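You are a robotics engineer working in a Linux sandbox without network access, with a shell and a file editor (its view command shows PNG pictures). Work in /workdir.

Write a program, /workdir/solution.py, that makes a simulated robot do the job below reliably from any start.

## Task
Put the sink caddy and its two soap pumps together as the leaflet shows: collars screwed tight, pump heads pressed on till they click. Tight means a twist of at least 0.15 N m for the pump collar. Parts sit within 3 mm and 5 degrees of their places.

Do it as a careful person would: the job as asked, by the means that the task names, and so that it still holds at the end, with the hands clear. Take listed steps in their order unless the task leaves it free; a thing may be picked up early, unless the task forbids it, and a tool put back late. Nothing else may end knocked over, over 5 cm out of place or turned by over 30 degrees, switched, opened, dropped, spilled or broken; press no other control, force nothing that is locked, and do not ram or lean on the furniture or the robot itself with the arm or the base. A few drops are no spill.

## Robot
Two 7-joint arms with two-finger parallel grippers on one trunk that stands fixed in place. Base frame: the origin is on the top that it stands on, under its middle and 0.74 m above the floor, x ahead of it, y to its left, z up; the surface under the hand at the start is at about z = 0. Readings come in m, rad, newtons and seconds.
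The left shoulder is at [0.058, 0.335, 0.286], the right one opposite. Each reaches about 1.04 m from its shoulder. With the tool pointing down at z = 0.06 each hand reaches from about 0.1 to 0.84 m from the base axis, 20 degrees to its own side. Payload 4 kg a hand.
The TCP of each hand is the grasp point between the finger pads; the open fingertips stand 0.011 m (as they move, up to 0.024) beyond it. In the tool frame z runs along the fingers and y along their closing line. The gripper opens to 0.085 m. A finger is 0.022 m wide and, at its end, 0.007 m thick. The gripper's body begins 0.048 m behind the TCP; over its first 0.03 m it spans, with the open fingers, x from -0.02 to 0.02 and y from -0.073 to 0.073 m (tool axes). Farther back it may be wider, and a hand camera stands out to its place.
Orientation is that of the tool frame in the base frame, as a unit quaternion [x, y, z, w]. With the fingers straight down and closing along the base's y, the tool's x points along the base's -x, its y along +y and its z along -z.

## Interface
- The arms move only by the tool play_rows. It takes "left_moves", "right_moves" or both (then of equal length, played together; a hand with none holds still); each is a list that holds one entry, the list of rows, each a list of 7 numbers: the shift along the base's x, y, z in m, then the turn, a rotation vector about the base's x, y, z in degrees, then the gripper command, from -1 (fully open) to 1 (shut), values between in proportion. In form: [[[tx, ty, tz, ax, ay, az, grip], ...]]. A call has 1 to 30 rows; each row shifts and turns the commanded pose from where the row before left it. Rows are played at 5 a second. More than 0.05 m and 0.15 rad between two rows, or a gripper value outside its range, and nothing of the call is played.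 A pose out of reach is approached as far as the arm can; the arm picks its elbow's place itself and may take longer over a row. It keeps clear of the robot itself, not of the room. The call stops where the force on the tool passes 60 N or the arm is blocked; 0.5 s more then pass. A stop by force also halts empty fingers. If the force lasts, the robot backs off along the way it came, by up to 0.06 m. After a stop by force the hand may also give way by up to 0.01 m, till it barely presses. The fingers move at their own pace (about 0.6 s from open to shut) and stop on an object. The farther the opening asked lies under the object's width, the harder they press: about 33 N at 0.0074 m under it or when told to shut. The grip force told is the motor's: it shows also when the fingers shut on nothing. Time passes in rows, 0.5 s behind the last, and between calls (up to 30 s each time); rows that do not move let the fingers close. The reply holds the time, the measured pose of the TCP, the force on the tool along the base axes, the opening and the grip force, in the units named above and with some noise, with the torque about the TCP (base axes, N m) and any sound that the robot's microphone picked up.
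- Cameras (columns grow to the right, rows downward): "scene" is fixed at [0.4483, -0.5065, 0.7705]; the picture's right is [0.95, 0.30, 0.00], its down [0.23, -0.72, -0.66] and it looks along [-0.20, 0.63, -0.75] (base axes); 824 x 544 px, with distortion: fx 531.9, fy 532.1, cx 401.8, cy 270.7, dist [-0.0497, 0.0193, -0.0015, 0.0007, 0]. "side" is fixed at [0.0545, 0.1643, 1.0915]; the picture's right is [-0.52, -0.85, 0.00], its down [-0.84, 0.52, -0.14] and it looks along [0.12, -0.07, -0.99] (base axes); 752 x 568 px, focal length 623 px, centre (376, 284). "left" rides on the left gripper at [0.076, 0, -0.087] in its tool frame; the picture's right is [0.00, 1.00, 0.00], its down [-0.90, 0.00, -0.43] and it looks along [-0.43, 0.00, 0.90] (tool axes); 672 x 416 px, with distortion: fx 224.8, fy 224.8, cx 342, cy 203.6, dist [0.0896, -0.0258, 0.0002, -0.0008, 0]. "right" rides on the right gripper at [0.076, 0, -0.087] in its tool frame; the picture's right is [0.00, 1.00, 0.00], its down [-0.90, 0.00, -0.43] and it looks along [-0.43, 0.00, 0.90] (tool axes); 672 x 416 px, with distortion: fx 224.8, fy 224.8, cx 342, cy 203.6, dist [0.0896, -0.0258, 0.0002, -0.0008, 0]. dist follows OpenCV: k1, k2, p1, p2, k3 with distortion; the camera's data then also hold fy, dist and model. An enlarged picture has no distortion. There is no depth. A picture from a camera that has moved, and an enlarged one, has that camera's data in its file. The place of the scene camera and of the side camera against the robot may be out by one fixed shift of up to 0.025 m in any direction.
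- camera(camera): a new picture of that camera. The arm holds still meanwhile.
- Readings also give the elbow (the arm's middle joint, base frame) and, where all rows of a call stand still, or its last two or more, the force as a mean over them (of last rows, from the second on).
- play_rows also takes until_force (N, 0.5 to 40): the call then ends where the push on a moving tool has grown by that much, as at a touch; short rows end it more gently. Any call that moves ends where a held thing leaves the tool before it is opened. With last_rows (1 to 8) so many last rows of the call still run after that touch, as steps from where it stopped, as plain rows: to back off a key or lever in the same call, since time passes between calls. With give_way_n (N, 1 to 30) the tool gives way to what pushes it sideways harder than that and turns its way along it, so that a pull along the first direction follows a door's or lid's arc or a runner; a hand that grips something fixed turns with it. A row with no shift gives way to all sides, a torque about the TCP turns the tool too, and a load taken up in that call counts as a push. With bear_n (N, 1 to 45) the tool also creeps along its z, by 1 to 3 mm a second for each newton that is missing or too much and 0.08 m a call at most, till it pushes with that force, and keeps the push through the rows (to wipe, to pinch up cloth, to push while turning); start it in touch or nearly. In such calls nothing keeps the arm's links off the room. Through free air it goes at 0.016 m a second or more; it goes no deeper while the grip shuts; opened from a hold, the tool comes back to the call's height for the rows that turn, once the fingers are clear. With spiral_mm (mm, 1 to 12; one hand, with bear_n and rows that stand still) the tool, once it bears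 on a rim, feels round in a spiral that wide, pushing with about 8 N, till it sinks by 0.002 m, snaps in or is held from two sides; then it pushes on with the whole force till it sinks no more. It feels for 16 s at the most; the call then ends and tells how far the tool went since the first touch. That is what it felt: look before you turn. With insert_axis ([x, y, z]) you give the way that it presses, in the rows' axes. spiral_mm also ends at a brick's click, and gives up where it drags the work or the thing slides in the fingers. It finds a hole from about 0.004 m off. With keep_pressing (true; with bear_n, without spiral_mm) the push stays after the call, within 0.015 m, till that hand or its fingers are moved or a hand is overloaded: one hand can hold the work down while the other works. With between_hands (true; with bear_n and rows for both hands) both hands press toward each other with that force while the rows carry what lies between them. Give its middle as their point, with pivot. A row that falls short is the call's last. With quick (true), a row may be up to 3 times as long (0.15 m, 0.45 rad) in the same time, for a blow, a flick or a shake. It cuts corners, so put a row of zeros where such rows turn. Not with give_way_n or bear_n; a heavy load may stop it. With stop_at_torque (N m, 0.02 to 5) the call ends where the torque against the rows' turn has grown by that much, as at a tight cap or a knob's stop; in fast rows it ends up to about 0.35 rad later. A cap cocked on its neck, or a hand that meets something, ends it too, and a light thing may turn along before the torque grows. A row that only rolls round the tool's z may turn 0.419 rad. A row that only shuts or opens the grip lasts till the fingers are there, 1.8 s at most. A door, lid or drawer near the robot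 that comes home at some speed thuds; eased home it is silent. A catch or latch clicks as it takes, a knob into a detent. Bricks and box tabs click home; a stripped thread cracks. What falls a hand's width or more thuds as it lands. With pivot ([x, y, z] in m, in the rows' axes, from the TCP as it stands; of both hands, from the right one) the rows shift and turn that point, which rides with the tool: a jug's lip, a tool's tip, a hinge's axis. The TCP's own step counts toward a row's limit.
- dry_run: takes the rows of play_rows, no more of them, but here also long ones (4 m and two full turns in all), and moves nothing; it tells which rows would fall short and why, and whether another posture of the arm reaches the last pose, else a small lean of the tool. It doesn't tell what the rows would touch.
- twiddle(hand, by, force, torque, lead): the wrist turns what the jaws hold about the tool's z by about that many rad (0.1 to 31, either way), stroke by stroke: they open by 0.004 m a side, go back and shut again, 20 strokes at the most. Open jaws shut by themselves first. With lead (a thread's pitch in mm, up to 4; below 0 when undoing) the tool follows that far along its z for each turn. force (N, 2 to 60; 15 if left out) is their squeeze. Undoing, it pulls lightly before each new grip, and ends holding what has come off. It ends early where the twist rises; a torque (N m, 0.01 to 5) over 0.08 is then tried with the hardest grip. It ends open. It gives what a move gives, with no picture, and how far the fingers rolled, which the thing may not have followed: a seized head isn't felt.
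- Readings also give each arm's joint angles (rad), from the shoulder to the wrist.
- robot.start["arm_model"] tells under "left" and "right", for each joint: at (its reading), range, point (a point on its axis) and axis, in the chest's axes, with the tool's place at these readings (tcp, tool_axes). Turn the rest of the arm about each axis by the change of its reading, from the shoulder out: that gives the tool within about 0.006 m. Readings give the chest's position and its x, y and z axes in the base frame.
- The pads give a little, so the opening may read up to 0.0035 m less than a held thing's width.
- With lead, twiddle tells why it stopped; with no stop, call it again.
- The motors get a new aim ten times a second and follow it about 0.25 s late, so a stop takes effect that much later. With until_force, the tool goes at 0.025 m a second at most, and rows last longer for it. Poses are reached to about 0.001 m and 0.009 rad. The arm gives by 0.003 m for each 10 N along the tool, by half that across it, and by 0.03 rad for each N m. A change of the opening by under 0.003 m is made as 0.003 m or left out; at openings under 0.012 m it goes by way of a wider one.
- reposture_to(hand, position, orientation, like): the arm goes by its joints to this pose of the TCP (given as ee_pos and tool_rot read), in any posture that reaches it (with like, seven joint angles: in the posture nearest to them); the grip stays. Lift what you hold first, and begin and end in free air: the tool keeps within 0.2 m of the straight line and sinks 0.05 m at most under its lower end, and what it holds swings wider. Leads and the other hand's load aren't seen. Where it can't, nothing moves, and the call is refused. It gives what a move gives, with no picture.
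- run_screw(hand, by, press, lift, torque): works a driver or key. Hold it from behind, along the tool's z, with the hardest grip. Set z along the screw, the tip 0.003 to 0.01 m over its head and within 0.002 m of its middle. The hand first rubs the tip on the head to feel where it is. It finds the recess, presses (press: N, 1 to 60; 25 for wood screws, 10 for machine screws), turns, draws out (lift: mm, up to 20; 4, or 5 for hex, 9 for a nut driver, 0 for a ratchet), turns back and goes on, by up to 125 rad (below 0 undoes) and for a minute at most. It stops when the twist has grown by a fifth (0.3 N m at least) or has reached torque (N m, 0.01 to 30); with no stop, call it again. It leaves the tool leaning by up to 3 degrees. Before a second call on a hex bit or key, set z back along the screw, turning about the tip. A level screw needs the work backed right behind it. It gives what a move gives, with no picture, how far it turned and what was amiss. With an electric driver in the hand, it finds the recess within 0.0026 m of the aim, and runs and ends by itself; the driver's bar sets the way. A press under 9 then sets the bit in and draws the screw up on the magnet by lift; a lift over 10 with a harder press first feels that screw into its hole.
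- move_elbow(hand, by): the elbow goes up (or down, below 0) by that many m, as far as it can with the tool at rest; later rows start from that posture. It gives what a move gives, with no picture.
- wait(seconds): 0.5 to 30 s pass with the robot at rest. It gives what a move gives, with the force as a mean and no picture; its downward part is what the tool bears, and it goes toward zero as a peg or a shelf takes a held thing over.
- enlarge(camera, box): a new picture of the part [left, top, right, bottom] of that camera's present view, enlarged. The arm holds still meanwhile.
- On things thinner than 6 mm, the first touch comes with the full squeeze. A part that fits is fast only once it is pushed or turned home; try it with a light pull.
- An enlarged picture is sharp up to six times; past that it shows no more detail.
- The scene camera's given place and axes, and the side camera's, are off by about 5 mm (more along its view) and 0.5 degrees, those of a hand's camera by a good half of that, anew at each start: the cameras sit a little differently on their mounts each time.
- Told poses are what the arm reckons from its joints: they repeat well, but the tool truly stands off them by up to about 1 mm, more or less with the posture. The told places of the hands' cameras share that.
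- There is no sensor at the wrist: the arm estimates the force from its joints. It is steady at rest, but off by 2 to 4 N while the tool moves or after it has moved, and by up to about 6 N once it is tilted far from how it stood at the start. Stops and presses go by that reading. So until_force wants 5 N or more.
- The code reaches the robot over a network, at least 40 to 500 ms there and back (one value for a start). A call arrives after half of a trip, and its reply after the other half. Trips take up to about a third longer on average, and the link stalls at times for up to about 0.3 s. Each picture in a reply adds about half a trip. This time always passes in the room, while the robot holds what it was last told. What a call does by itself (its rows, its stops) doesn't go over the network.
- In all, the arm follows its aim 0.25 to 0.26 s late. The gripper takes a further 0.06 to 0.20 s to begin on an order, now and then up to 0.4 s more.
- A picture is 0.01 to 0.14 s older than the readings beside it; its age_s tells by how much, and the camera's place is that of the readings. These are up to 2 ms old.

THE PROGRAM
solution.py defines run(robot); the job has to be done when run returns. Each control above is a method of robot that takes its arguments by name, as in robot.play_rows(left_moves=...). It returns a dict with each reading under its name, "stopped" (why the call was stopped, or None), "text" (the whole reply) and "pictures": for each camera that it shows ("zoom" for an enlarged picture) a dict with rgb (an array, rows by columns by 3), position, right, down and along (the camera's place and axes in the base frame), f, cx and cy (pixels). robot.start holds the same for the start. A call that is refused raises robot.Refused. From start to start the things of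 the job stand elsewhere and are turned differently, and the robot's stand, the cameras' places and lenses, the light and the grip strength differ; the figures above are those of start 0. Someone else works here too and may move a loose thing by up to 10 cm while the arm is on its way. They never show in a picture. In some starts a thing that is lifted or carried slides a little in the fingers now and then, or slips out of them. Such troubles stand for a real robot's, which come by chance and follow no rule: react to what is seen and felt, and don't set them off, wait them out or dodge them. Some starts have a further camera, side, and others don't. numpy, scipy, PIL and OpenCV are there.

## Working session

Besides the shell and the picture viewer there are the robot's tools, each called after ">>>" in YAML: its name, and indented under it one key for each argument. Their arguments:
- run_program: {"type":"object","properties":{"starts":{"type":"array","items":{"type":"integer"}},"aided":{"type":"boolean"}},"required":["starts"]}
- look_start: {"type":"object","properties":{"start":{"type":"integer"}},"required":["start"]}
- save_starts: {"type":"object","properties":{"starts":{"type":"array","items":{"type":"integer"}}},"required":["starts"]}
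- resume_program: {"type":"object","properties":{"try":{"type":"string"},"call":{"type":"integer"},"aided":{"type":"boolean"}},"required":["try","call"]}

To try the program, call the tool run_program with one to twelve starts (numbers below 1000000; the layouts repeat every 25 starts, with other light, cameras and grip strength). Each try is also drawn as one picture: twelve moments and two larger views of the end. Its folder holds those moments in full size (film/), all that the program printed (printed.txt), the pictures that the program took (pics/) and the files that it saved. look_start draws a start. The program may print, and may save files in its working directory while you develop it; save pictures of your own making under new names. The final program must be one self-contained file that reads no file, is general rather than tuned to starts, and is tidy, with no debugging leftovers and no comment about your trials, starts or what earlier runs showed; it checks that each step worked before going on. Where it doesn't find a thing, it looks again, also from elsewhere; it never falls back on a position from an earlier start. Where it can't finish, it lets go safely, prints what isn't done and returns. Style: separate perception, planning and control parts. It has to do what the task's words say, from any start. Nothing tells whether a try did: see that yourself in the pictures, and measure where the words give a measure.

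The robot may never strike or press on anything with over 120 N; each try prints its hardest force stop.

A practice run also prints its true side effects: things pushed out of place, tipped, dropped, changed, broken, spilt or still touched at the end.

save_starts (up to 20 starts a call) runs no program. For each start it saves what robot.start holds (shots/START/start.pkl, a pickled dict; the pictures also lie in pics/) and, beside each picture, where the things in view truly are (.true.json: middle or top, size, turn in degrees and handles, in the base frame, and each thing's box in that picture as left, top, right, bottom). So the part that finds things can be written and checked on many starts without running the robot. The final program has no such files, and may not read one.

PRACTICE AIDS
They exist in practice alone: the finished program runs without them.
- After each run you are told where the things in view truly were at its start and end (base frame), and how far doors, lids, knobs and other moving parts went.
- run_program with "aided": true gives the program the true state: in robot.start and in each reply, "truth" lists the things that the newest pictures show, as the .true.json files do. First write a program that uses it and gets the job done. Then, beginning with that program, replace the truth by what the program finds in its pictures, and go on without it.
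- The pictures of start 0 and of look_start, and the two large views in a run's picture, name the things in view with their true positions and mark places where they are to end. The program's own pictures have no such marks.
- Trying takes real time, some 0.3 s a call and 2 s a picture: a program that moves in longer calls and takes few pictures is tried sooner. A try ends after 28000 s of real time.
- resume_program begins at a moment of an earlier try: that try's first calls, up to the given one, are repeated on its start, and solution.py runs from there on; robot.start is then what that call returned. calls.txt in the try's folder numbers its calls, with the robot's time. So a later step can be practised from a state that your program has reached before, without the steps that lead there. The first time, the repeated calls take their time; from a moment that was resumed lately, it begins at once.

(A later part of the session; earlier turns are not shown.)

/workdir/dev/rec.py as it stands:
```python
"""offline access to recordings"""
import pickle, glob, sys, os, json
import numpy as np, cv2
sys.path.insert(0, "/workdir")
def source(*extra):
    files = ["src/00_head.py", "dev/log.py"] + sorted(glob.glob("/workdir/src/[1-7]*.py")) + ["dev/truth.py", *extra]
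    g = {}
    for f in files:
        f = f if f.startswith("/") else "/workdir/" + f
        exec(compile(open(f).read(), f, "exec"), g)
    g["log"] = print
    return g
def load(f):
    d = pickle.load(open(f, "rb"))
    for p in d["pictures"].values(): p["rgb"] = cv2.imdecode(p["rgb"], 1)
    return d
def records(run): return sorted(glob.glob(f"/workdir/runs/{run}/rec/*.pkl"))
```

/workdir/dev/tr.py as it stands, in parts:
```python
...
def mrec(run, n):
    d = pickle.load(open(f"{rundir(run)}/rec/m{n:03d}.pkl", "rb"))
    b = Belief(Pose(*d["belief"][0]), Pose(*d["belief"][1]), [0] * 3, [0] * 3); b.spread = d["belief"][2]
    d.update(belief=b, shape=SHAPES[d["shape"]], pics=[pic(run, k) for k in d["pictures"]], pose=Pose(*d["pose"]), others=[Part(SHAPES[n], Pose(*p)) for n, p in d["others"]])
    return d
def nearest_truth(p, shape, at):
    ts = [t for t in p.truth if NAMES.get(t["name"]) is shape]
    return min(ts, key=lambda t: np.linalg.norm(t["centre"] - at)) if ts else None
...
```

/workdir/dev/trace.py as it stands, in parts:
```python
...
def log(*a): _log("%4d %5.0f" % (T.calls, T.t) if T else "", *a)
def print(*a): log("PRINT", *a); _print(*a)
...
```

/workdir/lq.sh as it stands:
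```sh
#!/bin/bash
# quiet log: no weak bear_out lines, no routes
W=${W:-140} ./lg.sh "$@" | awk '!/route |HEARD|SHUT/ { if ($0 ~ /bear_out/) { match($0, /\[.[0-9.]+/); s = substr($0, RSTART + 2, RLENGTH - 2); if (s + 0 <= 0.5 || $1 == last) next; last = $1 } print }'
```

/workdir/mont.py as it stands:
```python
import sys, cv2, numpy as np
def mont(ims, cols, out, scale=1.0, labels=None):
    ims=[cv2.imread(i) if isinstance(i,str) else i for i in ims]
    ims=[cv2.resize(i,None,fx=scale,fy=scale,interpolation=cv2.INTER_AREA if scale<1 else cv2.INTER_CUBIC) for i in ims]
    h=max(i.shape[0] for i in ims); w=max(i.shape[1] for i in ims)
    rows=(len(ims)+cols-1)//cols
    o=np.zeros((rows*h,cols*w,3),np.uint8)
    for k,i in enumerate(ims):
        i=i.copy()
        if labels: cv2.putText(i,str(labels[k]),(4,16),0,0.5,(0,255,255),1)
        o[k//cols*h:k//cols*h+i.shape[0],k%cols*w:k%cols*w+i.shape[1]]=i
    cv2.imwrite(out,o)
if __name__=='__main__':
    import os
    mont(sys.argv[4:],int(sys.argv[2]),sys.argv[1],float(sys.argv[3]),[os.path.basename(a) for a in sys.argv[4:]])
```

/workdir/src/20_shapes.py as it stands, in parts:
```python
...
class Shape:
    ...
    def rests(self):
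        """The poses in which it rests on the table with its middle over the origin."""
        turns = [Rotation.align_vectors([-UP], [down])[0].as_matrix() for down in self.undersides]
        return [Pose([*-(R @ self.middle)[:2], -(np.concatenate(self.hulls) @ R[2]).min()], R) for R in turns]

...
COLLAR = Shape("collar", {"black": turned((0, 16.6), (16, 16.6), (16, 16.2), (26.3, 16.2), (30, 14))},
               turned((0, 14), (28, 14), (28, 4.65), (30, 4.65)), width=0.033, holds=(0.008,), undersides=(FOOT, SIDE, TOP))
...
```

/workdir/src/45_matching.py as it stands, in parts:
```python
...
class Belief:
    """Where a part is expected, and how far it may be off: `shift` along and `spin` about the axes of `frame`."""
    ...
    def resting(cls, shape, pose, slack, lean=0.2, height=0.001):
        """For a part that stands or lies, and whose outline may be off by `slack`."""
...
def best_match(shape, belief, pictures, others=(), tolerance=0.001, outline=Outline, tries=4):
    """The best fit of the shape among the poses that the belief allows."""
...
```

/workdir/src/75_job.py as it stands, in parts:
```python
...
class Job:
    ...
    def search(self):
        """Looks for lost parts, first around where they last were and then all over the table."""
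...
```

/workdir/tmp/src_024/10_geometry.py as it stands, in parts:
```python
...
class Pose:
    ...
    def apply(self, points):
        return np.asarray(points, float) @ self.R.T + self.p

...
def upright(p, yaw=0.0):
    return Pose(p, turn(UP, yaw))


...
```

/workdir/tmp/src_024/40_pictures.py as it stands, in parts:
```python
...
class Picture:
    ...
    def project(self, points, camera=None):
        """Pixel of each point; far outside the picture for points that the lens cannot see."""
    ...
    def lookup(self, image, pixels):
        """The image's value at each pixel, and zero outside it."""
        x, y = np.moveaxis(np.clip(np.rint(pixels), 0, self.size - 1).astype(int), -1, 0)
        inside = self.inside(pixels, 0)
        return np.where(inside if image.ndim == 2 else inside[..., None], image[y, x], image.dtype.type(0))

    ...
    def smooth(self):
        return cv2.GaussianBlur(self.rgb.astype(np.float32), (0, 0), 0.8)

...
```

View /workdir/tmp/m1.png

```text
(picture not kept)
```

```bash
cd /workdir && cat src/40_pictures.py
```

```text
# ======================================================================================
# Perception: pictures and the map of the room
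# ======================================================================================

class Picture:
    """A picture with its camera, and a mask of the pixels that the robot itself hides."""

    def __init__(self, data):
        self.rgb = data["rgb"]
        self.size = np.array(self.rgb.shape[1::-1])
        axes = Rotation.from_matrix(np.array([data["right"], data["down"], data["along"]]).T).as_matrix()
        self.camera = Pose(data["position"], axes)
        self.focal = np.array([data["f"], data.get("fy", data["f"])])
        self.centre = np.array([data["cx"], data["cy"]]) - 0.5
        self.distortion = np.array(data.get("dist", [0.0] * 5))
        self.hidden = np.zeros(self.rgb.shape[:2], bool)

    def project(self, points, camera=None):
        """Pixel of each point; far outside the picture for points that the lens cannot see."""
        camera = camera or self.camera
        local = (points - camera.p) @ camera.R
        depth = np.maximum(local[..., 2], 1e-3)
        x, y = local[..., 0] / depth, local[..., 1] / depth
        if not self.distortion.any():
            return np.where((local[..., 2] > 1e-3)[..., None], np.stack([x, y], -1) * self.focal + self.centre, -1e4)
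        r2 = np.minimum(x * x + y * y, 4.0)
        k1, k2, p1, p2, k3 = self.distortion
        radial = 1 + r2 * (k1 + r2 * (k2 + r2 * k3))
        bent = np.stack([x * radial + 2 * p1 * x * y + p2 * (r2 + 2 * x * x),
                         y * radial + 2 * p2 * x * y + p1 * (r2 + 2 * y * y)], -1)
        return np.where((r2 < 3.2)[..., None], bent * self.focal + self.centre, -1e4)

    def on_plane(self, pixels, height=0.0):
        """Where the rays through these pixels meet a level plane."""
        lens = np.array([[self.focal[0], 0, self.centre[0]], [0, self.focal[1], self.centre[1]], [0, 0, 1]])
        flat = cv2.undistortPoints(np.array(pixels, float).reshape(-1, 1, 2), lens, self.distortion)[:, 0]
        rays = np.c_[flat, np.ones(len(flat))] @ self.camera.R.T
        return self.camera.p + rays * ((height - self.camera.p[2]) / np.minimum(rays[:, 2], -0.02))[:, None]

    def pixels_per_metre(self, points):
        return self.focal[0] / np.maximum((points - self.camera.p) @ self.camera.R[:, 2], 0.02)

    def inside(self, pixels, border=1):
        return np.all((pixels >= border) & (pixels <= self.size - 1 - border), -1)

    def lookup(self, image, pixels):
        """The image's value at each pixel, and zero outside it."""
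        x, y = np.moveaxis(np.clip(np.rint(pixels), 0, self.size - 1).astype(int), -1, 0)
        inside = self.inside(pixels, 0)
        return np.where(inside if image.ndim == 2 else inside[..., None], image[y, x], image.dtype.type(0))

    def covered_by(self, solids):
        """The pixels that these convex solids, each given by its corners, cover."""
        mask = np.zeros(self.rgb.shape[:2], np.uint8)
        for corners in solids:
            pixels = self.project(corners)
            pixels = pixels[pixels[:, 0] > -9e3]
            if len(pixels) > 2:
                cv2.fillConvexPoly(mask, cv2.convexHull(np.rint(pixels).astype(np.int32)), 1)
        return mask.astype(bool)

    def smooth(self):
        return cv2.GaussianBlur(self.rgb.astype(np.float32), (0, 0), 0.8)

    def colours(self, blur=0.8):
        """Log brightness, red against blue, and green against both."""
        red, green, blue = np.moveaxis(np.log(cv2.GaussianBlur(self.rgb.astype(np.float32), (0, 0), blur) + 4), -1, 0)
        return np.dstack([(red + green + blue) / 3, red - blue, green - (red + blue) / 2])


def disc(radius):
    return cv2.getStructuringElement(cv2.MORPH_ELLIPSE, (2 * radius + 1,) * 2)


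def grown(mask, radius):
    """The mask widened by so many pixels, or narrowed for a radius under 0."""
    return (cv2.dilate if radius > 0 else cv2.erode)(mask.astype(np.uint8), disc(abs(radius))).astype(bool)


def large_patches(mask, least):
    _, labels, stats, _ = cv2.connectedComponentsWithStats(mask.astype(np.uint8), connectivity=4)
    return mask & (stats[:, cv2.CC_STAT_AREA] >= least)[labels]


def ramp(value, low, high):
    """Goes from 0 at `low` to 1 at `high`."""
    return np.clip((value - low) / (high - low), 0, 1)


class Scan:
    """A wide picture sorted into the table's warm colour, the smooth and bare part of that, and the parts' colours.

    `usual` is the table's tone for this camera; where it is not given, the table has to fill much of the picture.
    """

    def __init__(self, picture, usual=None):
        self.picture = picture
        colours = picture.colours()
        brightness, warmth, greenness = np.moveaxis(colours, -1, 0)
        slopes = [cv2.Sobel(picture.colours(1.0), -1, k, 1 - k, scale=1 / 8) for k in (0, 1)]
        smooth = np.linalg.norm(np.dstack(slopes), axis=-1) * np.exp(np.minimum(brightness - 4.4, 0)) < 0.035
        tone, untinted = warmth + 0.2 * (brightness - 4.7), np.abs(greenness - 0.07) < 0.09
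        counts, bins = np.histogram(tone[smooth & untinted & ~picture.hidden], np.arange(0.44, 1.0, 0.02))
        counts = ndimage.gaussian_filter1d(counts.astype(float), 1.5)
        peaks = (counts == ndimage.maximum_filter1d(counts, 7)) & (counts >= 0.3 * counts.max())
        self.usual = usual or bins[:-1][peaks][-1] + 0.01
        glaring = (picture.smooth[..., 0] > 244) & (warmth > 0.12) & (tone < self.usual + 0.22)
        wooden = ((np.abs(tone - self.usual - 0.03) < 0.19) & untinted | glaring) & ~picture.hidden
        self.table = large_patches(grown(grown(wooden, -1), 1), 500)
        self.bare = self.table & grown(grown(large_patches(self.table & smooth, 300), 2), -2)
        lighter, warmer, _ = np.moveaxis(colours - self.table_around(colours), -1, 0)
        neutral = ramp(np.abs(warmth - 0.05), 0.35, 0.15) * ramp(np.abs(greenness), 0.12, 0.06)
        self.shades = {
            "amber": ramp(warmer, 0.12, 0.35),
            "green": ramp(greenness, 0.15, 0.25) * ramp(warmth, 0.7, 0.4),
            "grey": neutral,
            "white": neutral * ramp(lighter, -0.5, -0.2),
            "black": ramp(lighter, -0.15, -0.5) * ramp(warmer, 0.15, -0.05) * ramp(np.abs(greenness), 0.16, 0.1),
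            "steel": ramp(warmer, -0.04, -0.16) * ramp(warmth, -0.4, -0.2) * ramp(greenness, 0.16, 0.1) * ramp(lighter, -1, -0.6),
            "mirror": np.maximum(neutral, 0.6 * ~self.bare * ramp(np.abs(warmer), 0.6, 0.4)),
            "wood": grown(grown(~smooth, 5), -4) * ramp(np.abs(warmer), 0.45, 0.3) * ramp(lighter, -1.1, -0.7)}

    def table_around(self, colours):
        """The colour of the bare table nearest to each pixel."""
        weighted = cv2.resize(np.dstack([colours, np.ones(self.bare.shape)]) * self.bare[..., None], None,
                              fx=0.25, fy=0.25, interpolation=cv2.INTER_AREA)
        spread = sum(cv2.GaussianBlur(weighted, (0, 0), reach) / reach ** 3 for reach in (2, 6, 18))
        return cv2.resize(spread[..., :3] / (spread[..., 3:] + 1e-12), self.picture.size)

    def share(self, shade, points):
        """The mean of a map over the last axis of these points, leaving out those that cannot be seen."""
        pixels = self.picture.project(points)
        seen = self.picture.lookup(~self.picture.hidden, pixels)
        return np.sum(self.picture.lookup(shade, pixels) * seen, -1) / np.maximum(seen.sum(-1), 0.6 * seen.shape[-1])


class Room:
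    """The table's extent, the wall behind it and a height map of the things that are no parts."""

    CELL = 0.01
    ORIGIN = np.array([-0.7, -1.25, 0.0])
    LEVELS = np.arange(0.01, 0.28, 0.02)

    def __init__(self):
        self.ground = self.ORIGIN + np.moveaxis(np.mgrid[:170, :250, :1], 0, -1)[:, :, 0] * self.CELL
        self.votes = np.zeros((2, *self.ground.shape[:2]))
        self.views, self.excused = [], []
        self.table = self.bare = self.hull = np.zeros(self.ground.shape[:2], bool)
        self.wall = (heading(0), 0.7)
        self.heights = self.field = None

    def add(self, scan, exact=True):
        """Takes in which pixels of a wide picture show the bare table."""
        picture, bare = scan.picture, scan.table
        if exact:
            self.views.append((picture, bare))
        pixels = picture.project(self.ground)
        self.votes += [picture.lookup(bare, pixels), picture.lookup(~bare & ~picture.hidden, pixels)]
        self.outline_table()

    def outline_table(self):
        """The table is the straight strip that best fits the largest patch of its colour; the wall is on its far side."""
        seen = grown(grown(self.votes[0] > 0.5 * self.votes[1], -2), 2)
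        labels, count = ndimage.label(grown(seen, 3))
        if not count:
            return
        seen &= labels == 1 + np.argmax(np.bincount(labels.ravel())[1:])
        near = grown(seen, 8) & (self.votes.sum(0) > 0)
        strips = []
        for angle in np.radians(np.arange(-80, 80, 0.5)):
            rows = np.rint(self.ground[near] @ heading(angle) / self.CELL).astype(int)
            sums = np.r_[0, np.cumsum(np.bincount(rows - rows.min(), np.where(seen[near], 1, -0.4)))]
            last = np.argmax(sums - np.minimum.accumulate(sums))
            first = np.argmin(sums[:last + 1])
            strips.append((sums[last] - sums[first], angle, (first + rows.min() - 1) * self.CELL))
        _, angle, rear = max(strips)
        across, along = self.ground @ heading(angle), self.ground @ heading(angle + math.pi / 2)
        self.bare = seen & (across > rear)
        self.wall = (heading(angle), across[self.bare].max())
        self.table = (across > rear) & (across <= self.wall[1]) & (np.clip(along, along[self.bare].min(), along[self.bare].max()) == along)
        outline = cv2.convexHull(np.argwhere(self.bare)[:, ::-1].astype(np.int32))
        self.hull = cv2.fillConvexPoly(np.zeros(seen.shape, np.uint8), outline, 1).astype(bool)

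    def at(self, cells, points):
        """The value of a map under each point."""
        index = np.rint((points[..., :2] - self.ORIGIN[:2]) / self.CELL).astype(int)
        index = np.clip(index, 0, np.array(cells.shape[:2]) - 1)
        return cells[index[..., 0], index[..., 1]]

    def off_table(self, points):
        """How far each point is from standing over the table."""
        return self.at(ndimage.distance_transform_edt(~self.hull, self.CELL), points)

    def carve(self, parts):
        """Whatever hides the table in every view, and has never been taken for a part, is an obstacle."""
        self.excused += [(part.pose.apply(solid.corners())[:, None] + 0.004 * BALL).reshape(-1, 3)
                         for part in parts for solid in part.shape.solids]
        inland = grown(self.hull, -3) | self.table & (self.ground @ self.wall[0] > self.wall[1] - 0.3)
        columns, surely_bare = self.ground[inland], self.hull & (self.votes[0] > self.votes[1])
        standing = np.ones(len(columns), bool)
        heights = np.zeros(len(columns))
        masks = [(picture, bare, ~grown(bare | picture.hidden | picture.covered_by(self.excused), 3))
                 for picture, bare in self.views]
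        for level in self.LEVELS:
            points = columns[standing] + UP * level
            clear, foreign = np.zeros((2, len(points)), bool)
            for picture, bare, strange in masks:
                pixels, eye = picture.project(points), picture.camera.p
                behind = eye + (points - eye) * eye[2] / max(eye[2] - level, 0.001)
                clear |= picture.lookup(bare, pixels) & self.at(surely_bare, behind)
                foreign |= picture.lookup(strange, pixels)
            standing[standing] = ~clear & (foreign | (level > 0.04))
            heights[standing] = level + 0.01
        self.heights = np.zeros(self.table.shape)
        self.heights[inland] = heights
        shaded = np.min([part.distance(self.ground + UP * 0.01) for part in parts], 0) < 0.03
        self.heights[shaded & (ndimage.maximum_filter(self.heights, 9) < 0.13)] = 0
        solid = self.heights[..., None] > np.arange(0.005, 0.4, self.CELL)
        self.field = ndimage.distance_transform_edt(~solid, self.CELL).astype(np.float32) - self.CELL / 2

    def distance(self, points):
        """Distance to the wall or a mapped obstacle; until the map is made, anything low may be one."""
        to_wall = self.wall[1] - points @ self.wall[0]
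        if self.field is None:
            return np.minimum(to_wall, points[..., 2] - self.LEVELS[-1])
        index = np.moveaxis((points - self.ORIGIN) / self.CELL - [0, 0, 0.5], -1, 0)
        return np.minimum(to_wall, ndimage.map_coordinates(self.field, index, order=1, mode="nearest"))
```

```bash
cd /workdir/dev && cat > t_col.py <<'EOF'
from tr import *
import re
def recs(shape, by, runs):
    for d in runs:
        run = d.split("/")[-1]
        for line in open(d + "/log.txt"):
            m = re.search(r" m(\d+) (\w+) %s " % shape, line)
            if m and m.group(2) in by: yield run, int(m.group(1)), line
if __name__ == "__main__":
    out = []
    for run, n, line in recs("collar", ("measure",), sorted(glob.glob("/workdir/runs/025_*"))):
        d = mrec(run, n); p = d["pics"][-1]
        if d["pose"].p[2] > 0.05 or abs(d["pose"].R[2, 2]) < 0.9: continue
        t = nearest_truth(p, COLLAR, d["pose"].apply(COLLAR.middle))
        ss = []
        for rest in (COLLAR.rests[0], COLLAR.rests[2]):
            pose = upright(d["pose"].apply(COLLAR.middle) * [1, 1, 0]) @ rest
            m = best_match(COLLAR, Belief.resting(COLLAR, pose, 0.002), [p], d["others"], 0.001, tries=1); ss.append(m.support)
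        print(run, n, "p%d" % p.n, "true tilt", t and t.get("tilt"), np.array(ss))
EOF
OMP_NUM_THREADS=1 python3 t_col.py
```

```text
025_start50 167 p165 true tilt 0 [0.61 0.48]
025_start50 168 p166 true tilt 0 [0.7  0.55]
025_start50 185 p170 true tilt 180 [0.4  0.56]
025_start50 186 p171 true tilt 180 [0.58 0.56]
025_start50 225 p203 true tilt 180 [0.49 0.51]
025_start50 226 p204 true tilt 180 [0.5  0.53]
025_start51 82 p68 true tilt 0 [0.61 0.5 ]
025_start51 83 p69 true tilt 0 [0.61 0.48]
025_start51 141 p130 true tilt 0 [0.93 0.77]
025_start51 142 p131 true tilt 0 [0.92 0.59]
025_start51 177 p140 true tilt 180 [0.5 0.6]
025_start51 178 p141 true tilt 180 [0.58 0.59]
025_start51 179 p141 true tilt 180 [0.57 0.59]
025_start51 208 p162 true tilt 0 [0.6  0.48]
025_start51 209 p163 true tilt 0 [0.69 0.44]
025_start51 227 p180 true tilt 180 [0.36 0.51]
025_start51 228 p181 true tilt 180 [0.49 0.53]
025_start51 229 p181 true tilt 180 [0.49 0.53]
025_start52 174 p127 true tilt 0 [0.5  0.52]
025_start52 175 p128 true tilt 0 [0.54 0.51]
025_start52 176 p128 true tilt 0 [0.54 0.51]
025_start52 192 p131 true tilt 0 [0.52 0.53]
025_start52 193 p132 true tilt 0 [0.57 0.49]
025_start53 204 p133 true tilt 0 [0.51 0.43]
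025_start53 205 p134 true tilt 0 [0.65 0.53]
025_start53 221 p137 true tilt 0 [0.61 0.46]
025_start53 222 p138 true tilt 0 [0.73 0.53]
025_start53 312 p245 true tilt 0 [0.7  0.57]
025_start53 313 p246 true tilt 0 [0.76 0.4 ]
025_start55 135 p116 true tilt 0 [0.57 0.52]
025_start55 136 p117 true tilt 0 [0.63 0.48]
025_start55 147 p127 true tilt 0 [0.62 0.57]
025_start55 148 p128 true tilt 0 [0.69 0.55]
025_start56 117 p95 true tilt 0 [0.47 0.45]
025_start56 118 p96 true tilt 0 [0.64 0.43]
025_start56 143 p109 true tilt 0 [0.71 0.47]
025_start56 144 p110 true tilt 0 [0.67 0.45]
025_start58 130 p112 true tilt 0 [0.58 0.48]
025_start58 131 p113 true tilt 0 [0.57 0.49]
025_start58 142 p123 true tilt 0 [0.57 0.48]
025_start58 143 p124 true tilt 0 [0.72 0.3 ]
025_start59 163 p146 true tilt 0 [0.5  0.47]
025_start59 164 p147 true tilt 0 [0.64 0.44]
025_start59 175 p157 true tilt 0 [0.63 0.54]
025_start59 176 p158 true tilt 0 [0.72 0.48]
025_start59 192 p161 true tilt 0 [0.63 0.49]
025_start59 193 p162 true tilt 0 [0.72 0.47]
025_start60 158 p143 true tilt 0 [0.62 0.45]
025_start60 159 p144 true tilt 0 [0.77 0.46]
025_start60 178 p150 true tilt 0 [0.7 0.5]
025_start60 179 p151 true tilt 0 [0.72 0.29]
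025_start61 137 p119 true tilt 0 [0.57 0.51]
025_start61 138 p120 true tilt 0 [0.75 0.51]
025_start61 154 p123 true tilt 0 [0.57 0.51]
025_start61 155 p124 true tilt 0 [0.75 0.49]
025_start61 174 p130 true tilt 0 [0.61 0.52]
025_start61 175 p131 true tilt 0 [0.58 0.51]
025_start61 176 p131 true tilt 0 [0.58 0.51]
```

```bash
cd /workdir/dev && cat > t_col2.py <<'EOF'
from t_col import *
def ring(p, top, r):
    a = np.arange(36) * math.pi / 18
    pts = top + np.stack([np.outer(r, np.cos(a)), np.outer(r, np.sin(a)), np.zeros((len(r), 36))], -1).reshape(-1, 3)
    px = p.project(pts); ok = p.lookup(~p.hidden, px)
    return np.log(p.lookup(p.smooth.mean(-1), px)[ok] + 4)
rows = []
for run, n, line in recs("collar", ("measure", "bear_out"), sorted(glob.glob("/workdir/runs/02[45]_*"))):
    if float(re.search(r"\['([0-9.]+)", line).group(1)) < 0.5: continue
    d = mrec(run, n); p = d["pics"][-1]
    if d["pose"].p[2] > 0.05 or abs(d["pose"].R[2, 2]) < 0.9: continue
    mid = d["pose"].apply(COLLAR.middle); t = nearest_truth(p, COLLAR, mid)
    if not t or np.linalg.norm(t["centre"] - mid) > 0.008: continue
    top = mid + COLLAR.middle
    A, C, Rm = ring(p, top, np.array([0.0075, 0.009, 0.0105])), ring(p, top, np.array([0.001, 0.002, 0.003])), ring(p, top, np.array([0.0148, 0.0155]))
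    if min(len(A), len(C), len(Rm)) < 30: print("hidden", run, n, t.get("tilt")); continue
    rows.append((t.get("tilt", 0), np.median(A) - np.median(C), np.median(A) - np.median(Rm), np.subtract(*np.percentile(A, [85, 15])), np.median(A), run, n, d["by"]))
up = [r for r in rows if r[0] < 20]; inv = [r for r in rows if r[0] > 160]
print(len(up), len(inv))
for k in (1, 2, 3, 4): print(k, np.percentile([r[k] for r in up], [0, 1, 5, 50, 95, 99, 100]), np.percentile([r[k] for r in inv], [0, 5, 50, 95, 100]))
for r in inv: print(np.array(r[:5]), r[5:])
for r in sorted(up, key=lambda r: r[2])[:5] + sorted(up, key=lambda r: r[1])[:5]: print(np.array(r[:5]), r[5:])
EOF
OMP_NUM_THREADS=1 python3 t_col2.py
```

```text
hidden 024_start31 129 0
hidden 024_start31 133 0
hidden 025_start56 144 0
181 12
1 [0.8  0.9  1.04 1.76 2.49 2.93 3.01] [-0.34 -0.2   0.06  0.38  0.39]
2 [-1.1  -0.92 -0.4   0.03  0.44  0.77  0.82] [-2.24 -2.2  -1.21 -1.02 -1.02]
3 [0.02 0.03 0.04 0.07 0.22 0.51 0.62] [0.47 0.47 0.68 0.8  0.8 ]
4 [3.63 3.64 3.71 4.1  4.67 4.8  5.09] [1.96 2.03 2.68 3.07 3.1 ]
[180.     0.1   -1.08   0.78   3.05] ('025_start50', 170, 'bear_out')
[180.     0.14  -1.03   0.8    3.1 ] ('025_start50', 171, 'bear_out')
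[180.     0.05  -1.07   0.78   3.05] ('025_start50', 184, 'bear_out')
[180.     0.01  -1.34   0.75   2.79] ('025_start50', 185, 'measure')
[180.    -0.09  -1.56   0.57   2.56] ('025_start50', 186, 'measure')
[180.     0.06  -1.58   0.8    2.46] ('025_start50', 226, 'measure')
[180.     0.39  -2.24   0.68   2.1 ] ('025_start51', 162, 'bear_out')
[180.     0.38  -2.16   0.68   2.1 ] ('025_start51', 163, 'bear_out')
[180.    -0.34  -2.02   0.48   1.96] ('025_start51', 176, 'bear_out')
[180.    -0.08  -1.03   0.55   2.64] ('025_start51', 177, 'measure')
[180.     0.06  -1.02   0.5    2.72] ('025_start51', 178, 'measure')
[180.     0.06  -1.02   0.47   2.73] ('025_start51', 179, 'measure')
[ 0.    1.63 -1.1   0.04  3.83] ('025_start53', 82, 'bear_out')
[ 0.    1.63 -1.1   0.04  3.83] ('025_start53', 83, 'bear_out')
[ 0.    1.79 -0.87  0.05  3.89] ('025_start58', 59, 'bear_out')
[ 0.    1.79 -0.87  0.05  3.89] ('025_start58', 60, 'bear_out')
[ 0.    2.04 -0.78  0.04  3.97] ('024_start28', 54, 'bear_out')
[0.   0.8  0.07 0.06 3.77] ('024_start30', 48, 'bear_out')
[0.   0.88 0.19 0.09 4.09] ('025_start58', 131, 'measure')
[0.   0.9  0.14 0.07 4.07] ('024_start32', 102, 'measure')
[ 0.    0.93 -0.14  0.04  3.79] ('024_start35', 92, 'measure')
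[ 0.    0.96 -0.05  0.06  3.89] ('025_start59', 192, 'measure')
```

```bash
cd /workdir && cat src/60_planning.py
```

```text
# ======================================================================================
# Planning: grasps, clearance and paths
# ======================================================================================

TRAVEL_HEIGHT = 0.135
TRAVEL_GAP = 0.02
FINGER_PLAY = 0.014
RELEASE_PLAY = 0.007
PUSHING_OPENING = 0.002
PITCHES = np.radians([0, 15, -15, 30, -30, 45, -45, 60, -60, 75, -75, 90, -90, 105, -105, 120, -120, 135, -135,
                      150, -150, 180])


class Trouble(Exception):
    """Something did not go as planned."""


def pad_centre(width):
    """The point of the tool frame about which the pads hold a part of this width."""
    return UP * (fingertip(width) - 0.008)


def grasp(shape, hold, pitch, side):
    """The tool's pose, in a part's frame, whose fingers reach down to the height `hold`."""
    axes, height = tool_axes(side, pitch), hold + 0.008 * abs(math.cos(pitch)) + 0.011 * abs(math.sin(pitch))
    return Pose(UP * height - axes @ pad_centre(shape.width), axes)


def pinch(point, beyond, width, axes):
    """The tool's pose, and the width, for fingers that close on a point of a part and reach `beyond` it."""
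    return Pose(point + axes[:, 2] * (beyond - fingertip(width)), axes), width


def over_table(tool, width, height):
    """The tool's pose, raised if need be till the fingertips are so high over the table."""
    tips = hand_balls(width)[:FINGERTIP_BALLS]
    return tool.raised(max(0.0, height - (tool.apply(tips[:, :3])[:, 2] - tips[:, 3]).min()))


def endwise_grasps(shape):
    """Pinches of a lying part by its top and its foot, for where there is no room on both sides of it."""
    for along, sign in itertools.product(map(heading, np.arange(24) * math.pi / 12), (1, -1)):
        yield pinch(shape.middle, 0.006, shape.height, np.c_[np.cross(sign * UP, along), sign * UP, along])


def fallen_head_grasps():
    """A fallen head cannot be stood up in its usual grasp: it is rolled from its top onto a flank by its skirt,
    and from there onto its foot while it is pinched between its spout's tip and its back."""
    def by_skirt(side, pitch):
        return pinch(UP * (0.001 + 0.007 * math.cos(pitch) ** 2), 0.004, 0.022, tool_axes(side, pitch))

    for down in (math.atan2(y, x) for x, y, _ in HEAD.undersides[2:]):
        between_ends = 0.0135 * heading(down - math.copysign(math.pi / 2, down)) + 0.0027 * heading(down) + 0.019 * UP
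        for side, sign in ((down, -1), (down + math.pi, 1)):
            for pitch in np.radians(np.arange(90, 150, 15)):
                yield by_skirt(side, sign * pitch)
            for pitch in np.radians(np.arange(15, 120, 15)):
                yield pinch(between_ends, 0.008, 0.053, tool_axes(side, sign * pitch))
    for side, pitch in itertools.product(np.arange(12) * math.pi / 6, np.radians([180, 155, -155])):
        yield by_skirt(side, pitch)


@functools.cache
def grasps_of(shape):
    """Rows of (tool pose, width, cost, family); grasps of one family cannot be told apart once the part is held."""
    sides = np.radians([0, 15, -15, 30, -30, 180, 165, -165, 150, -150]) if shape is HEAD else shape.turns()
    rows = [(grasp(shape, hold, pitch, side), shape.width, 0.3 * rank + (shape is HEAD) * 2 * abs(math.sin(side)),
             (hold, pitch, side * (shape is HEAD)))
            for rank, hold in enumerate(shape.holds) for pitch in PITCHES for side in sides
            if shape is not HEAD or abs(pitch) < 1.6]
    others = [*(endwise_grasps(shape) if shape in (PLUNGER, COLLAR, HEAD, CUP) else ()),
              *(fallen_head_grasps() if shape is HEAD else ())]
    return rows + [(tool, width, 2.0, family) for family, (tool, width) in enumerate(others)]


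class Berth:
    """Where a part is to be left: its pose there, and how far it slides straight down into it if it is a seat."""

    def __init__(self, shape, pose, depth=None):
        self.shape, self.pose, self.depth, self.is_seat = shape, pose, depth or 0.01, depth is not None


class Dock:
    """Where one hand takes or leaves a part: its pose there, how it sits in the hand and across what width, and the way out.

    The way leads straight up by `depth` and then along `out`, until the part has come up by `rise`.
    """

    def __init__(self, arm, shape, pose, in_hand, width, depth, cost=0.0, family=None):
        self.arm, self.shape, self.pose, self.in_hand, self.width = arm, shape, pose, in_hand, width
        self.depth, self.cost, self.family, self.out = depth, cost, family, UP
        self.tool = pose @ in_hand.inverse()
        self.rise = max(TRAVEL_HEIGHT - pose.p[2] - (shape.corners @ pose.R[2]).min(), depth + 0.05)

    def above(self, height):
        return self.tool.shifted(UP * min(height, self.depth) + self.out * max(height - self.depth, 0))

    @property
    def hover(self):
        return self.above(self.rise)

    def follow(self, pose):
        """Keeps the open hand's aim on a part that is found a little off."""
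        change, centre = pose @ self.pose.inverse(), pad_centre(self.width)
        axes = turn(UP, change.yaw) @ self.tool.R
        self.pose, self.tool = pose, Pose(change.apply(self.tool.apply(centre)) - axes @ centre, axes)

    def reseat(self, pose, in_hand):
        """Aims the held part anew at a pose, or at the turn of it that looks the same and is nearest."""
        twist = (pose.inverse() @ self.tool @ in_hand).yaw
        left_over = wrap(twist, 2 * math.pi / self.shape.repeats) if self.shape.repeats else 0.0
        self.pose, self.in_hand = pose.spun(twist - left_over), in_hand
        self.tool = self.pose @ in_hand.inverse()


class Planner:
    """Finds grasps, places and paths that keep clear of everything known."""

    def __init__(self, world, arms):
        self.world, self.arms = world, arms
        self.random = np.random.default_rng(0)
        self.refused = []
        self.visited = {arm.side: [] for arm in arms}
        self.working = None
        self.aside = {}

    # ---- clearance ----

    @staticmethod
    def body(arm, q, opening, load=None, tool=None):
        """Centres, radii and least gaps of the balls that cover hand, load and links at these joint angles."""
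        p, R, joints, _ = arm.kinematics.forward(q)
        if tool:
            p, R = tool.p[None], tool.R[None]
        balls = hand_balls(opening)
        if load is not None:
            balls = np.r_[balls, np.c_[load, np.zeros(len(load)), np.full(len(load), 0.001)]]
        links = [joints[:, 1] + s * (joints[:, 3] - joints[:, 1]) for s in (0.45, 0.6, 0.75, 0.9)]
        links += [joints[:, 3] + s * (joints[:, 5] - joints[:, 3]) for s in np.linspace(0, 1, 7)]
        centres = np.concatenate([p[:, None] + balls[:, :3] @ R.transpose(0, 2, 1), np.stack(links, 1)], 1)
        return (centres, np.r_[balls[:, 3], np.full(len(links), LINK_RADIUS + 0.008)],
                np.r_[balls[:, 4], np.full(len(links), 0.012)])

    def other(self, arm):
        return self.arms[1 - self.arms.index(arm)]

    def gaps(self, arm, q, opening, load=None, ignore=(), other_arm=False):
        """Each ball's room to spare toward the obstacles, and its height over the table.

        The other arm counts where it is now if `other_arm` is set, and else where it stands aside."""
        centres, radii, least = self.body(arm, q, opening, load)
        distance, other = self.world.distance(centres, ignore), self.other(arm)
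        joints = other.joints if other_arm else self.aside.get(other.side)
        if joints is not None:
            balls, sizes, _ = self.body(other, joints[None], other.opening)
            big = sizes > 0.011
            apart = spatial.distance.cdist(centres.reshape(-1, 3), balls[0, big]) - sizes[big] - 0.02
            distance = np.minimum(distance, apart.min(1).reshape(distance.shape))
        return distance - radii - least, centres[..., 2] - radii - least

    def strain(self, arm, poses, opening, load=None, ignore=(), other_arm=False):
        """How awkward each pose is for this arm; infinite where it cannot be taken."""
        p, R = np.array([pose.p for pose in poses]), np.array([pose.R for pose in poses])
        cost = np.full(len(poses), np.inf)
        q, room = arm.kinematics.inverse(p, R)
        reached = np.flatnonzero(room > 0.04)
        for rows in np.array_split(reached, 1 + len(reached) // 400) if len(reached) else ():
            gap, height = self.gaps(arm, q[rows], opening, load, ignore, other_arm)
            near = np.exp(-np.maximum(gap, 0) / 0.006)
            crowding = 0.03 * near.sum(1) + 0.4 * near[:, :FINGERTIP_BALLS].max(1) + 2 * near[:, FINGERTIP_BALLS:].max(1)
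            posture = 2 * np.exp(-room[rows] / 0.15) + 0.6 * np.exp(-(q[rows, 1] / 0.15) ** 2)
            cost[rows] = np.where((gap.min(1) > 0) & (height.min(1) > -0.002), crowding + posture, np.inf)
        for side, pose in self.refused:
            if side == arm.side:
                cost += (np.linalg.norm(p - pose.p, axis=1) < 0.05) * (1 + 3 * (np.sum(R * pose.R, (1, 2)) > 2.8))
        return cost

    def refuse(self, arm, pose):
        """Makes a pose that did not work out, and those like it, a poorer choice."""
        self.refused.append((arm.side, pose))

    # ---- taking and leaving parts ----

    def rate(self, docks, play, ignore):
        """Those of one arm's docks of one width that it can reach and draw out of, cheapest first."""
        if not docks:
            return []
        arm, opening = docks[0].arm, min(docks[0].width + play, WIDEST_OPENING)

        def passing(docks, share, weight):
            poses = [dock.above(dock.rise * share) for dock in docks]
            for dock, cost in zip(docks, self.strain(arm, poses, opening, ignore=ignore) if docks else ()):
                dock.cost += weight * cost
            return [dock for dock in docks if np.isfinite(dock.cost)]

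        docks = passing(docks, 0, 1)
        for dock in list(docks):
            tilt = math.acos(min(1, -dock.tool.R[2, 2]))
            dock.cost += tilt * (1.2 if dock.tool.R[2, 0] > 0 else 1.6)
            if 0.2 < tilt < 1.25:
                docks.append(copy.copy(dock))
                docks[-1].out, docks[-1].cost = dock.tool.R[:, 2] / dock.tool.R[2, 2], dock.cost + 1
        for share in (1, 0.7, 0.45, 0.25, 0.1):
            docks = passing(docks, share, 0.2)
        return sorted((dock for dock in docks if dock.out is UP or self.carries_clear(dock, ignore)), key=lambda d: d.cost)

    def carries_clear(self, dock, ignore):
        corners = dock.in_hand.apply(dock.shape.corners)
        swept = [dock.above(height).apply(corners) for height in np.linspace(dock.depth + 0.01, dock.rise, 8)]
        return self.world.distance(np.array(swept), ignore).min() > 0.003

    def picks(self, part):
        """The docks at which either arm can take a part, cheapest first."""
        return sorted((dock for arm in self.arms for dock in self.picks_by(arm, part)), key=lambda dock: dock.cost)

    def picks_by(self, arm, part):
        shape, depth = part.shape, 0.01
        while part.carrier and part.carrier.distance(part.corners + UP * depth).min() < 0.004:
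            depth += 0.005
        docks = {}
        for tool, width, cost, family in grasps_of(shape):
            tool = part.pose @ tool
            if abs(tool.R[2, 1]) < 0.14 and tool.R[2, 2] < 0.05:
                tool = over_table(tool, width, 0.0015)
                cost += 0.3 * (arm is not self.working) + 0.05 * np.abs(tool.R - arm.pose.R).sum()
                dock = Dock(arm, shape, part.pose, tool.inverse() @ part.pose, width, depth, cost, family)
                docks.setdefault(width, []).append(dock)
        return [dock for alike in docks.values() for dock in self.rate(alike, FINGER_PLAY, (part,))]

    def puts(self, arm, in_hand, width, berth, ignore=()):
        """The docks at which this arm can leave a part that it holds like this, cheapest first."""
        docks = [Dock(arm, berth.shape, berth.pose.spun(angle), in_hand, width, berth.depth)
                 for angle in berth.shape.turns() if width == berth.shape.width or not berth.is_seat]
        docks = [dock for dock in docks if abs(dock.tool.R[2, 1]) < 0.2 and dock.tool.R[2, 2] < 0.05]
        for dock in docks:
            dock.cost = 0.05 * np.abs(dock.tool.R - arm.pose.R).sum()
        return self.rate(docks, RELEASE_PLAY, ignore)

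    def best_pick(self, part, berth, picks=None):
        """The cheapest pick after which the same hand can leave the part in the berth, and the cost of both."""
        best, least, tried = None, np.inf, set()
        for pick in picks or self.picks(part):
            if pick.cost < least and (pick.arm, pick.family) not in tried:
                tried.add((pick.arm, pick.family))
                puts = self.puts(pick.arm, pick.in_hand, pick.width, berth, (part,))
                if puts and pick.cost + puts[0].cost < least:
                    best, least = pick, pick.cost + puts[0].cost
        return best, least

    def free_spots(self, near, radius, ignore=()):
        """Points of the bare table with this much room around them; open ones near a point come first."""
        room = self.world.room
        spots = room.ground[::3, ::3][(grown(room.hull, -8) & grown(room.bare, 4))[::3, ::3]]
        gap = np.minimum(self.world.distance(spots + UP * 0.015, ignore), self.world.distance(spots + UP * 0.1, ignore))
        cost = np.where(gap > radius, np.linalg.norm((spots - near)[:, :2], axis=1) - 4 * gap, np.inf)
        while cost.min() < np.inf:
            spot = spots[cost.argmin()]
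            cost[np.linalg.norm(spots - spot, axis=1) < 0.07] = np.inf
            yield spot

    def resting_places(self, part, near):
        """Berths on the bare table: upright ones for a part that can stand, and lying ones for one that can lie."""
        shape = part.shape
        rests = [rest for rest in shape.rests if rest.R[2, 2] > -0.9 or part.pose.R[2, 2] < -0.9]
        for spot in itertools.islice(self.free_spots(near, min(shape.extent + 0.02, 0.07), (part,)), 14):
            for rest in rests:
                for yaw in [0.0] if abs(rest.R[2, 2]) > 0.99 and shape.repeats in (0, 4) else np.arange(6) * math.pi / 3:
                    pose = upright(spot, yaw) @ rest
                    if self.world.distance(pose.apply(shape.corners), (part,)).min() > 0.012:
                        yield Berth(shape, pose)

    def prospect(self, part, berth, picks):
        """The cost of bringing a part to its berth. Where that takes more stops, it is guessed from how nearly
        a hand can take the part by its top."""
        guess = 32 + min((pick.cost + 20 * pick.in_hand.R[2, 2] for pick in picks), default=40)
        return min(self.best_pick(part, berth, picks)[1], guess)

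    def detour(self, part, berth, picks):
        """One of the picks, and a place on the table from where the part can be taken anew and brought to its berth."""
        options, wanted = [], max(self.prospect(part, berth, picks) - 3, 10)
        for stop in self.resting_places(part, (part.pose.p + berth.pose.p) / 2) if picks else ():
            pick, cost = self.best_pick(part, stop, picks)
            if pick:
                self.world.lose(part)
                there = Part(part.shape, stop.pose)
                options.append((cost + self.prospect(there, berth, self.picks(there)), pick, stop))
                self.world.move(part, part.pose)
                if sum(option[0] < wanted for option in options) >= 3 or len(options) > 100:
                    break
        return min(options, key=lambda option: option[0])[1:] if options else (None, None)

    def clearing(self, part):
        """A loose neighbour that keeps the hands from a part, with a pick for it and a berth farther off; or None."""
        def is_spared_by(neighbour):
            neighbour.known = False
            picks = self.picks(part)
            neighbour.known = True
            return bool(picks)

        gaps = {other: part.distance(other.corners).min() for other in self.world.placed
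                if other is not part and not other.carrier and other.shape not in (CADDY, STAND)}
        for neighbour in sorted((n for n in gaps if gaps[n] < 0.1), key=lambda n: gaps[n] - is_spared_by(n)):
            picks = self.picks(neighbour)
            for stop in self.resting_places(neighbour, neighbour.pose.p) if picks else ():
                if part.distance(stop.pose.p) > 0.12 and stop.pose.R[2, 2] > neighbour.pose.R[2, 2] - 0.5:
                    pick, _ = self.best_pick(neighbour, stop, picks)
                    if pick:
                        return neighbour, pick, stop
        return None

    def pushing_docks(self, arm, part, way):
        """The docks at which an arm's shut fingers stand right behind a part and can push it along this way."""
        back = np.arange(0, 0.1, 0.002)[:, None] * -unit(way)
        rear = (part.middle + back[part.distance(part.middle + back) < 0.004][-1]) * [1, 1, 0]
        leans = [np.eye(3), *(turn(heading(k * math.pi / 4), lean) for k in range(8) for lean in (0.3, 0.55, 0.8))]
        docks = []
        for gap, lean, side in itertools.product((0.008, 0.014), leans, np.arange(12) * math.pi / 6):
            tool = over_table(pinch(rear - gap * unit(way), 0, 0, lean @ tool_axes(side))[0], PUSHING_OPENING, 0.0025)
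            docks.append(Dock(arm, part.shape, part.pose, tool.inverse() @ part.pose, PUSHING_OPENING, 0.01))
        docks = self.rate(docks, 0.0, ())
        for share in np.linspace(0.2, 1, 5):
            for height in (0, 0.04, 0.12) if share == 1 else (0,):
                poses = [dock.above(height).shifted(way * share) for dock in docks]
                costs = self.strain(arm, poses, PUSHING_OPENING, ignore=(part,)) if docks else ()
                docks = [dock for dock, cost in zip(docks, costs) if np.isfinite(cost)]
        return docks

    def shove(self, part):
        """A dock and a way for pushing a part that no hand can take to where one can; or None."""
        inland, options = grown(self.world.room.hull, -8), []
        gap = min(self.world.distance(part.corners, (part,)).min(), 0.003) - 0.002
        self.world.lose(part)
        for length, bearing in itertools.product((0.05, 0.09, 0.15), np.arange(16) * math.pi / 8):
            way = length * heading(bearing)
            swept = part.corners + np.linspace(0, 1, 12)[:, None, None] * way
            if self.world.room.at(inland, part.middle + way) and self.world.distance(swept).min() > gap:
                picks = self.picks(Part(part.shape, part.pose.shifted(way)))
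                options += [(pick.cost + 20 * length, way) for pick in picks[:1]]
        self.world.move(part, part.pose)
        for _, way in sorted(options, key=lambda option: option[0]):
            docks = [dock for arm in self.arms for dock in self.pushing_docks(arm, part, way)]
            if docks:
                return min(docks, key=lambda dock: dock.cost), way
        return None

    def stroke(self, arm, collar, opening):
        """The dock at which this arm begins its longest free clockwise turn of a collar, and that turn's angle."""
        bearing = math.atan2(*(collar.pose.p - arm.kinematics.shoulder)[1::-1])
        step = math.radians(10)
        tools = [upright(collar.pose.p) @ grasp(COLLAR, 0.004, 0.0, bearing - k * step) for k in range(-15, 16)]
        cost = sum(self.strain(arm, [tool.raised(h) for tool in tools], opening, ignore=(collar,)) for h in (0, 0.04, 0.08))
        runs = [(count * step - 0.5 * cost[first:first + count + 1].mean(), first, count)
                for first in range(len(tools)) for count in range(5, 18) if first + count < len(tools)]
        merit, first, count = max(runs)
        return Dock(arm, COLLAR, collar.pose, tools[first].inverse() @ collar.pose, COLLAR.width, 0.025, 3 - merit), count * step

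    # ---- paths ----

    def glide(self, a, b):
        """Joint angles at short steps from a to b."""
        return np.linspace(a, b, 3 + int(np.abs(b - a) @ [50, 50, 25, 35, 15, 15, 8]))

    def way_points(self, arm, goal):
        """Poses worth passing through on the way to a goal: near both ends, drawn in, and anywhere between."""
        post = arm.kinematics.shoulder * [1, 1, 0]
        poses, bearings = [], []
        for end in (arm.pose, goal):
            bearings.append(math.atan2(*(end.p - post)[1::-1]))
            poses += [end.raised(height) for height in (0.04, 0.08, 0.14, 0.22)]
            poses += [end.shifted(-end.R[:, 2] * back) for back in (0.05, 0.12)]
            poses += [Pose(post + heading(bearings[-1]) * reach + UP * 0.3, axes)
                      for reach in (0.19, 0.23) for axes in (end.R, tool_axes(end.yaw))]
            for shift, spin in self.random.normal(size=(30, 2, 3)) * [[0.07, 0.07, 0.04], [0.15, 0.15, 0.6]]:
                poses.append(Pose(end.p + shift + UP * 0.04, Rotation.from_rotvec(spin).as_matrix() @ end.R))
        for _ in range(200):
            bearing = self.random.uniform(min(bearings) - 0.5, max(bearings) + 0.5)
            p = post + heading(bearing) * (0.15 + 0.44 * self.random.random() ** 1.5)
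            axes = tool_axes(bearing + self.random.uniform(-2.6, 2.6))
            poses.append(Pose(p + UP * self.random.uniform(0.2, 0.48), axes))
        return poses + self.visited[arm.side][-30:]

    @staticmethod
    def shortest_way(nodes, linked):
        """Indices that lead from the first node to the second over near neighbours that are `linked`, or None."""
        lengths = spatial.distance.cdist(*[nodes * [0.4, 0.5, 0.2, 0.35, 0.2, 0.2, 0.1]] * 2) + 0.01
        near = lengths.argsort(1).argsort(1) < np.r_[50, 50, np.full(len(nodes) - 2, 14)][:, None]
        lengths *= near | near.T
        for _ in range(600):
            _, before = csgraph.dijkstra(lengths, indices=0, return_predecessors=True)
            way = [1]
            while way[0] > 0:
                way.insert(0, before[way[0]])
            if way[0] < 0:
                return None
            broken = [(i, j) for i, j in zip(way, way[1:]) if not linked(i, j)]
            if not broken:
                return way
            for i, j in broken:
                lengths[i, j] = lengths[j, i] = 0
        return None

    def route(self, arm, goal):
        """Joint angles of the corners of a free path to the goal, or None."""
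        last, room = arm.kinematics.solve(goal)
        nodes = np.array([arm.joints, last])

        def margins(q):
            gap, height = self.gaps(arm, q, arm.opening, arm.load, other_arm=True)
            return gap.min(1), height.min(1)

        end_gaps, end_heights = margins(nodes)
        if room <= 0 or end_gaps[1] < -0.003:
            return None

        def free(q):
            gap, height = margins(q)
            away = spatial.distance.cdist(arm.kinematics.forward(q)[0], [arm.pose.p, goal.p])
            return ((gap > np.minimum((end_gaps - 0.003 + 0.08 * away).min(1), TRAVEL_GAP))
                    & (height > np.minimum((end_heights + 0.3 * away).min(1), TRAVEL_HEIGHT) - 0.012))

        @functools.cache
        def linked(i, j):
            return free(self.glide(nodes[i], nodes[j])).all()

        way = [0, 1]
        if not linked(0, 1):
            poses = self.way_points(arm, goal)
            q, room = arm.kinematics.inverse(np.array([w.p for w in poses]), np.array([w.R for w in poses]))
            q = q[(room > 0.06) & (np.abs(q[:, 1]) > 0.06)]
            nodes = np.r_[nodes, q[free(q)]]
            way = self.shortest_way(nodes, linked)
            if way is None:
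                return None
        corners = [0]
        while corners[-1] != 1:
            corners.append(next(j for j in reversed(way) if linked(corners[-1], j)))
        self.visited[arm.side] += [Pose(*pose) for pose in zip(*arm.kinematics.forward(nodes[corners[:-1]])[:2])]
        return list(nodes[corners])

    def parking(self, arm):
        """Poses, best first, where an idle arm stands aside on its own side."""
        shoulder = arm.kinematics.shoulder
        outward = math.copysign(1, shoulder[1])
        options = [(bearing, reach, side) for bearing in np.radians([75, 90, 60, 110, 130, 45, 150, 25, 0])
                   for reach in (0.46, 0.4, 0.33, 0.2) for side in (0, -1.5, 1.5)]
        poses = [Pose(shoulder * [1, 1, 0] + heading(outward * b) * r + UP * 0.36, tool_axes(outward * b + s))
                 for b, r, s in options]
        cost = self.strain(arm, poses, WIDEST_OPENING, arm.load) + [abs(b - 1.3) - 4 * r + 0.1 * abs(s) for b, r, s in options]
        cost += 6 * self.world.room.off_table(np.array([pose.p for pose in poses]))
        best = [poses[i] for i in np.argsort(cost)[:6] if np.isfinite(cost[i])]
        if best:
            self.aside[arm.side] = arm.kinematics.solve(best[0])[0]
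        return best
```

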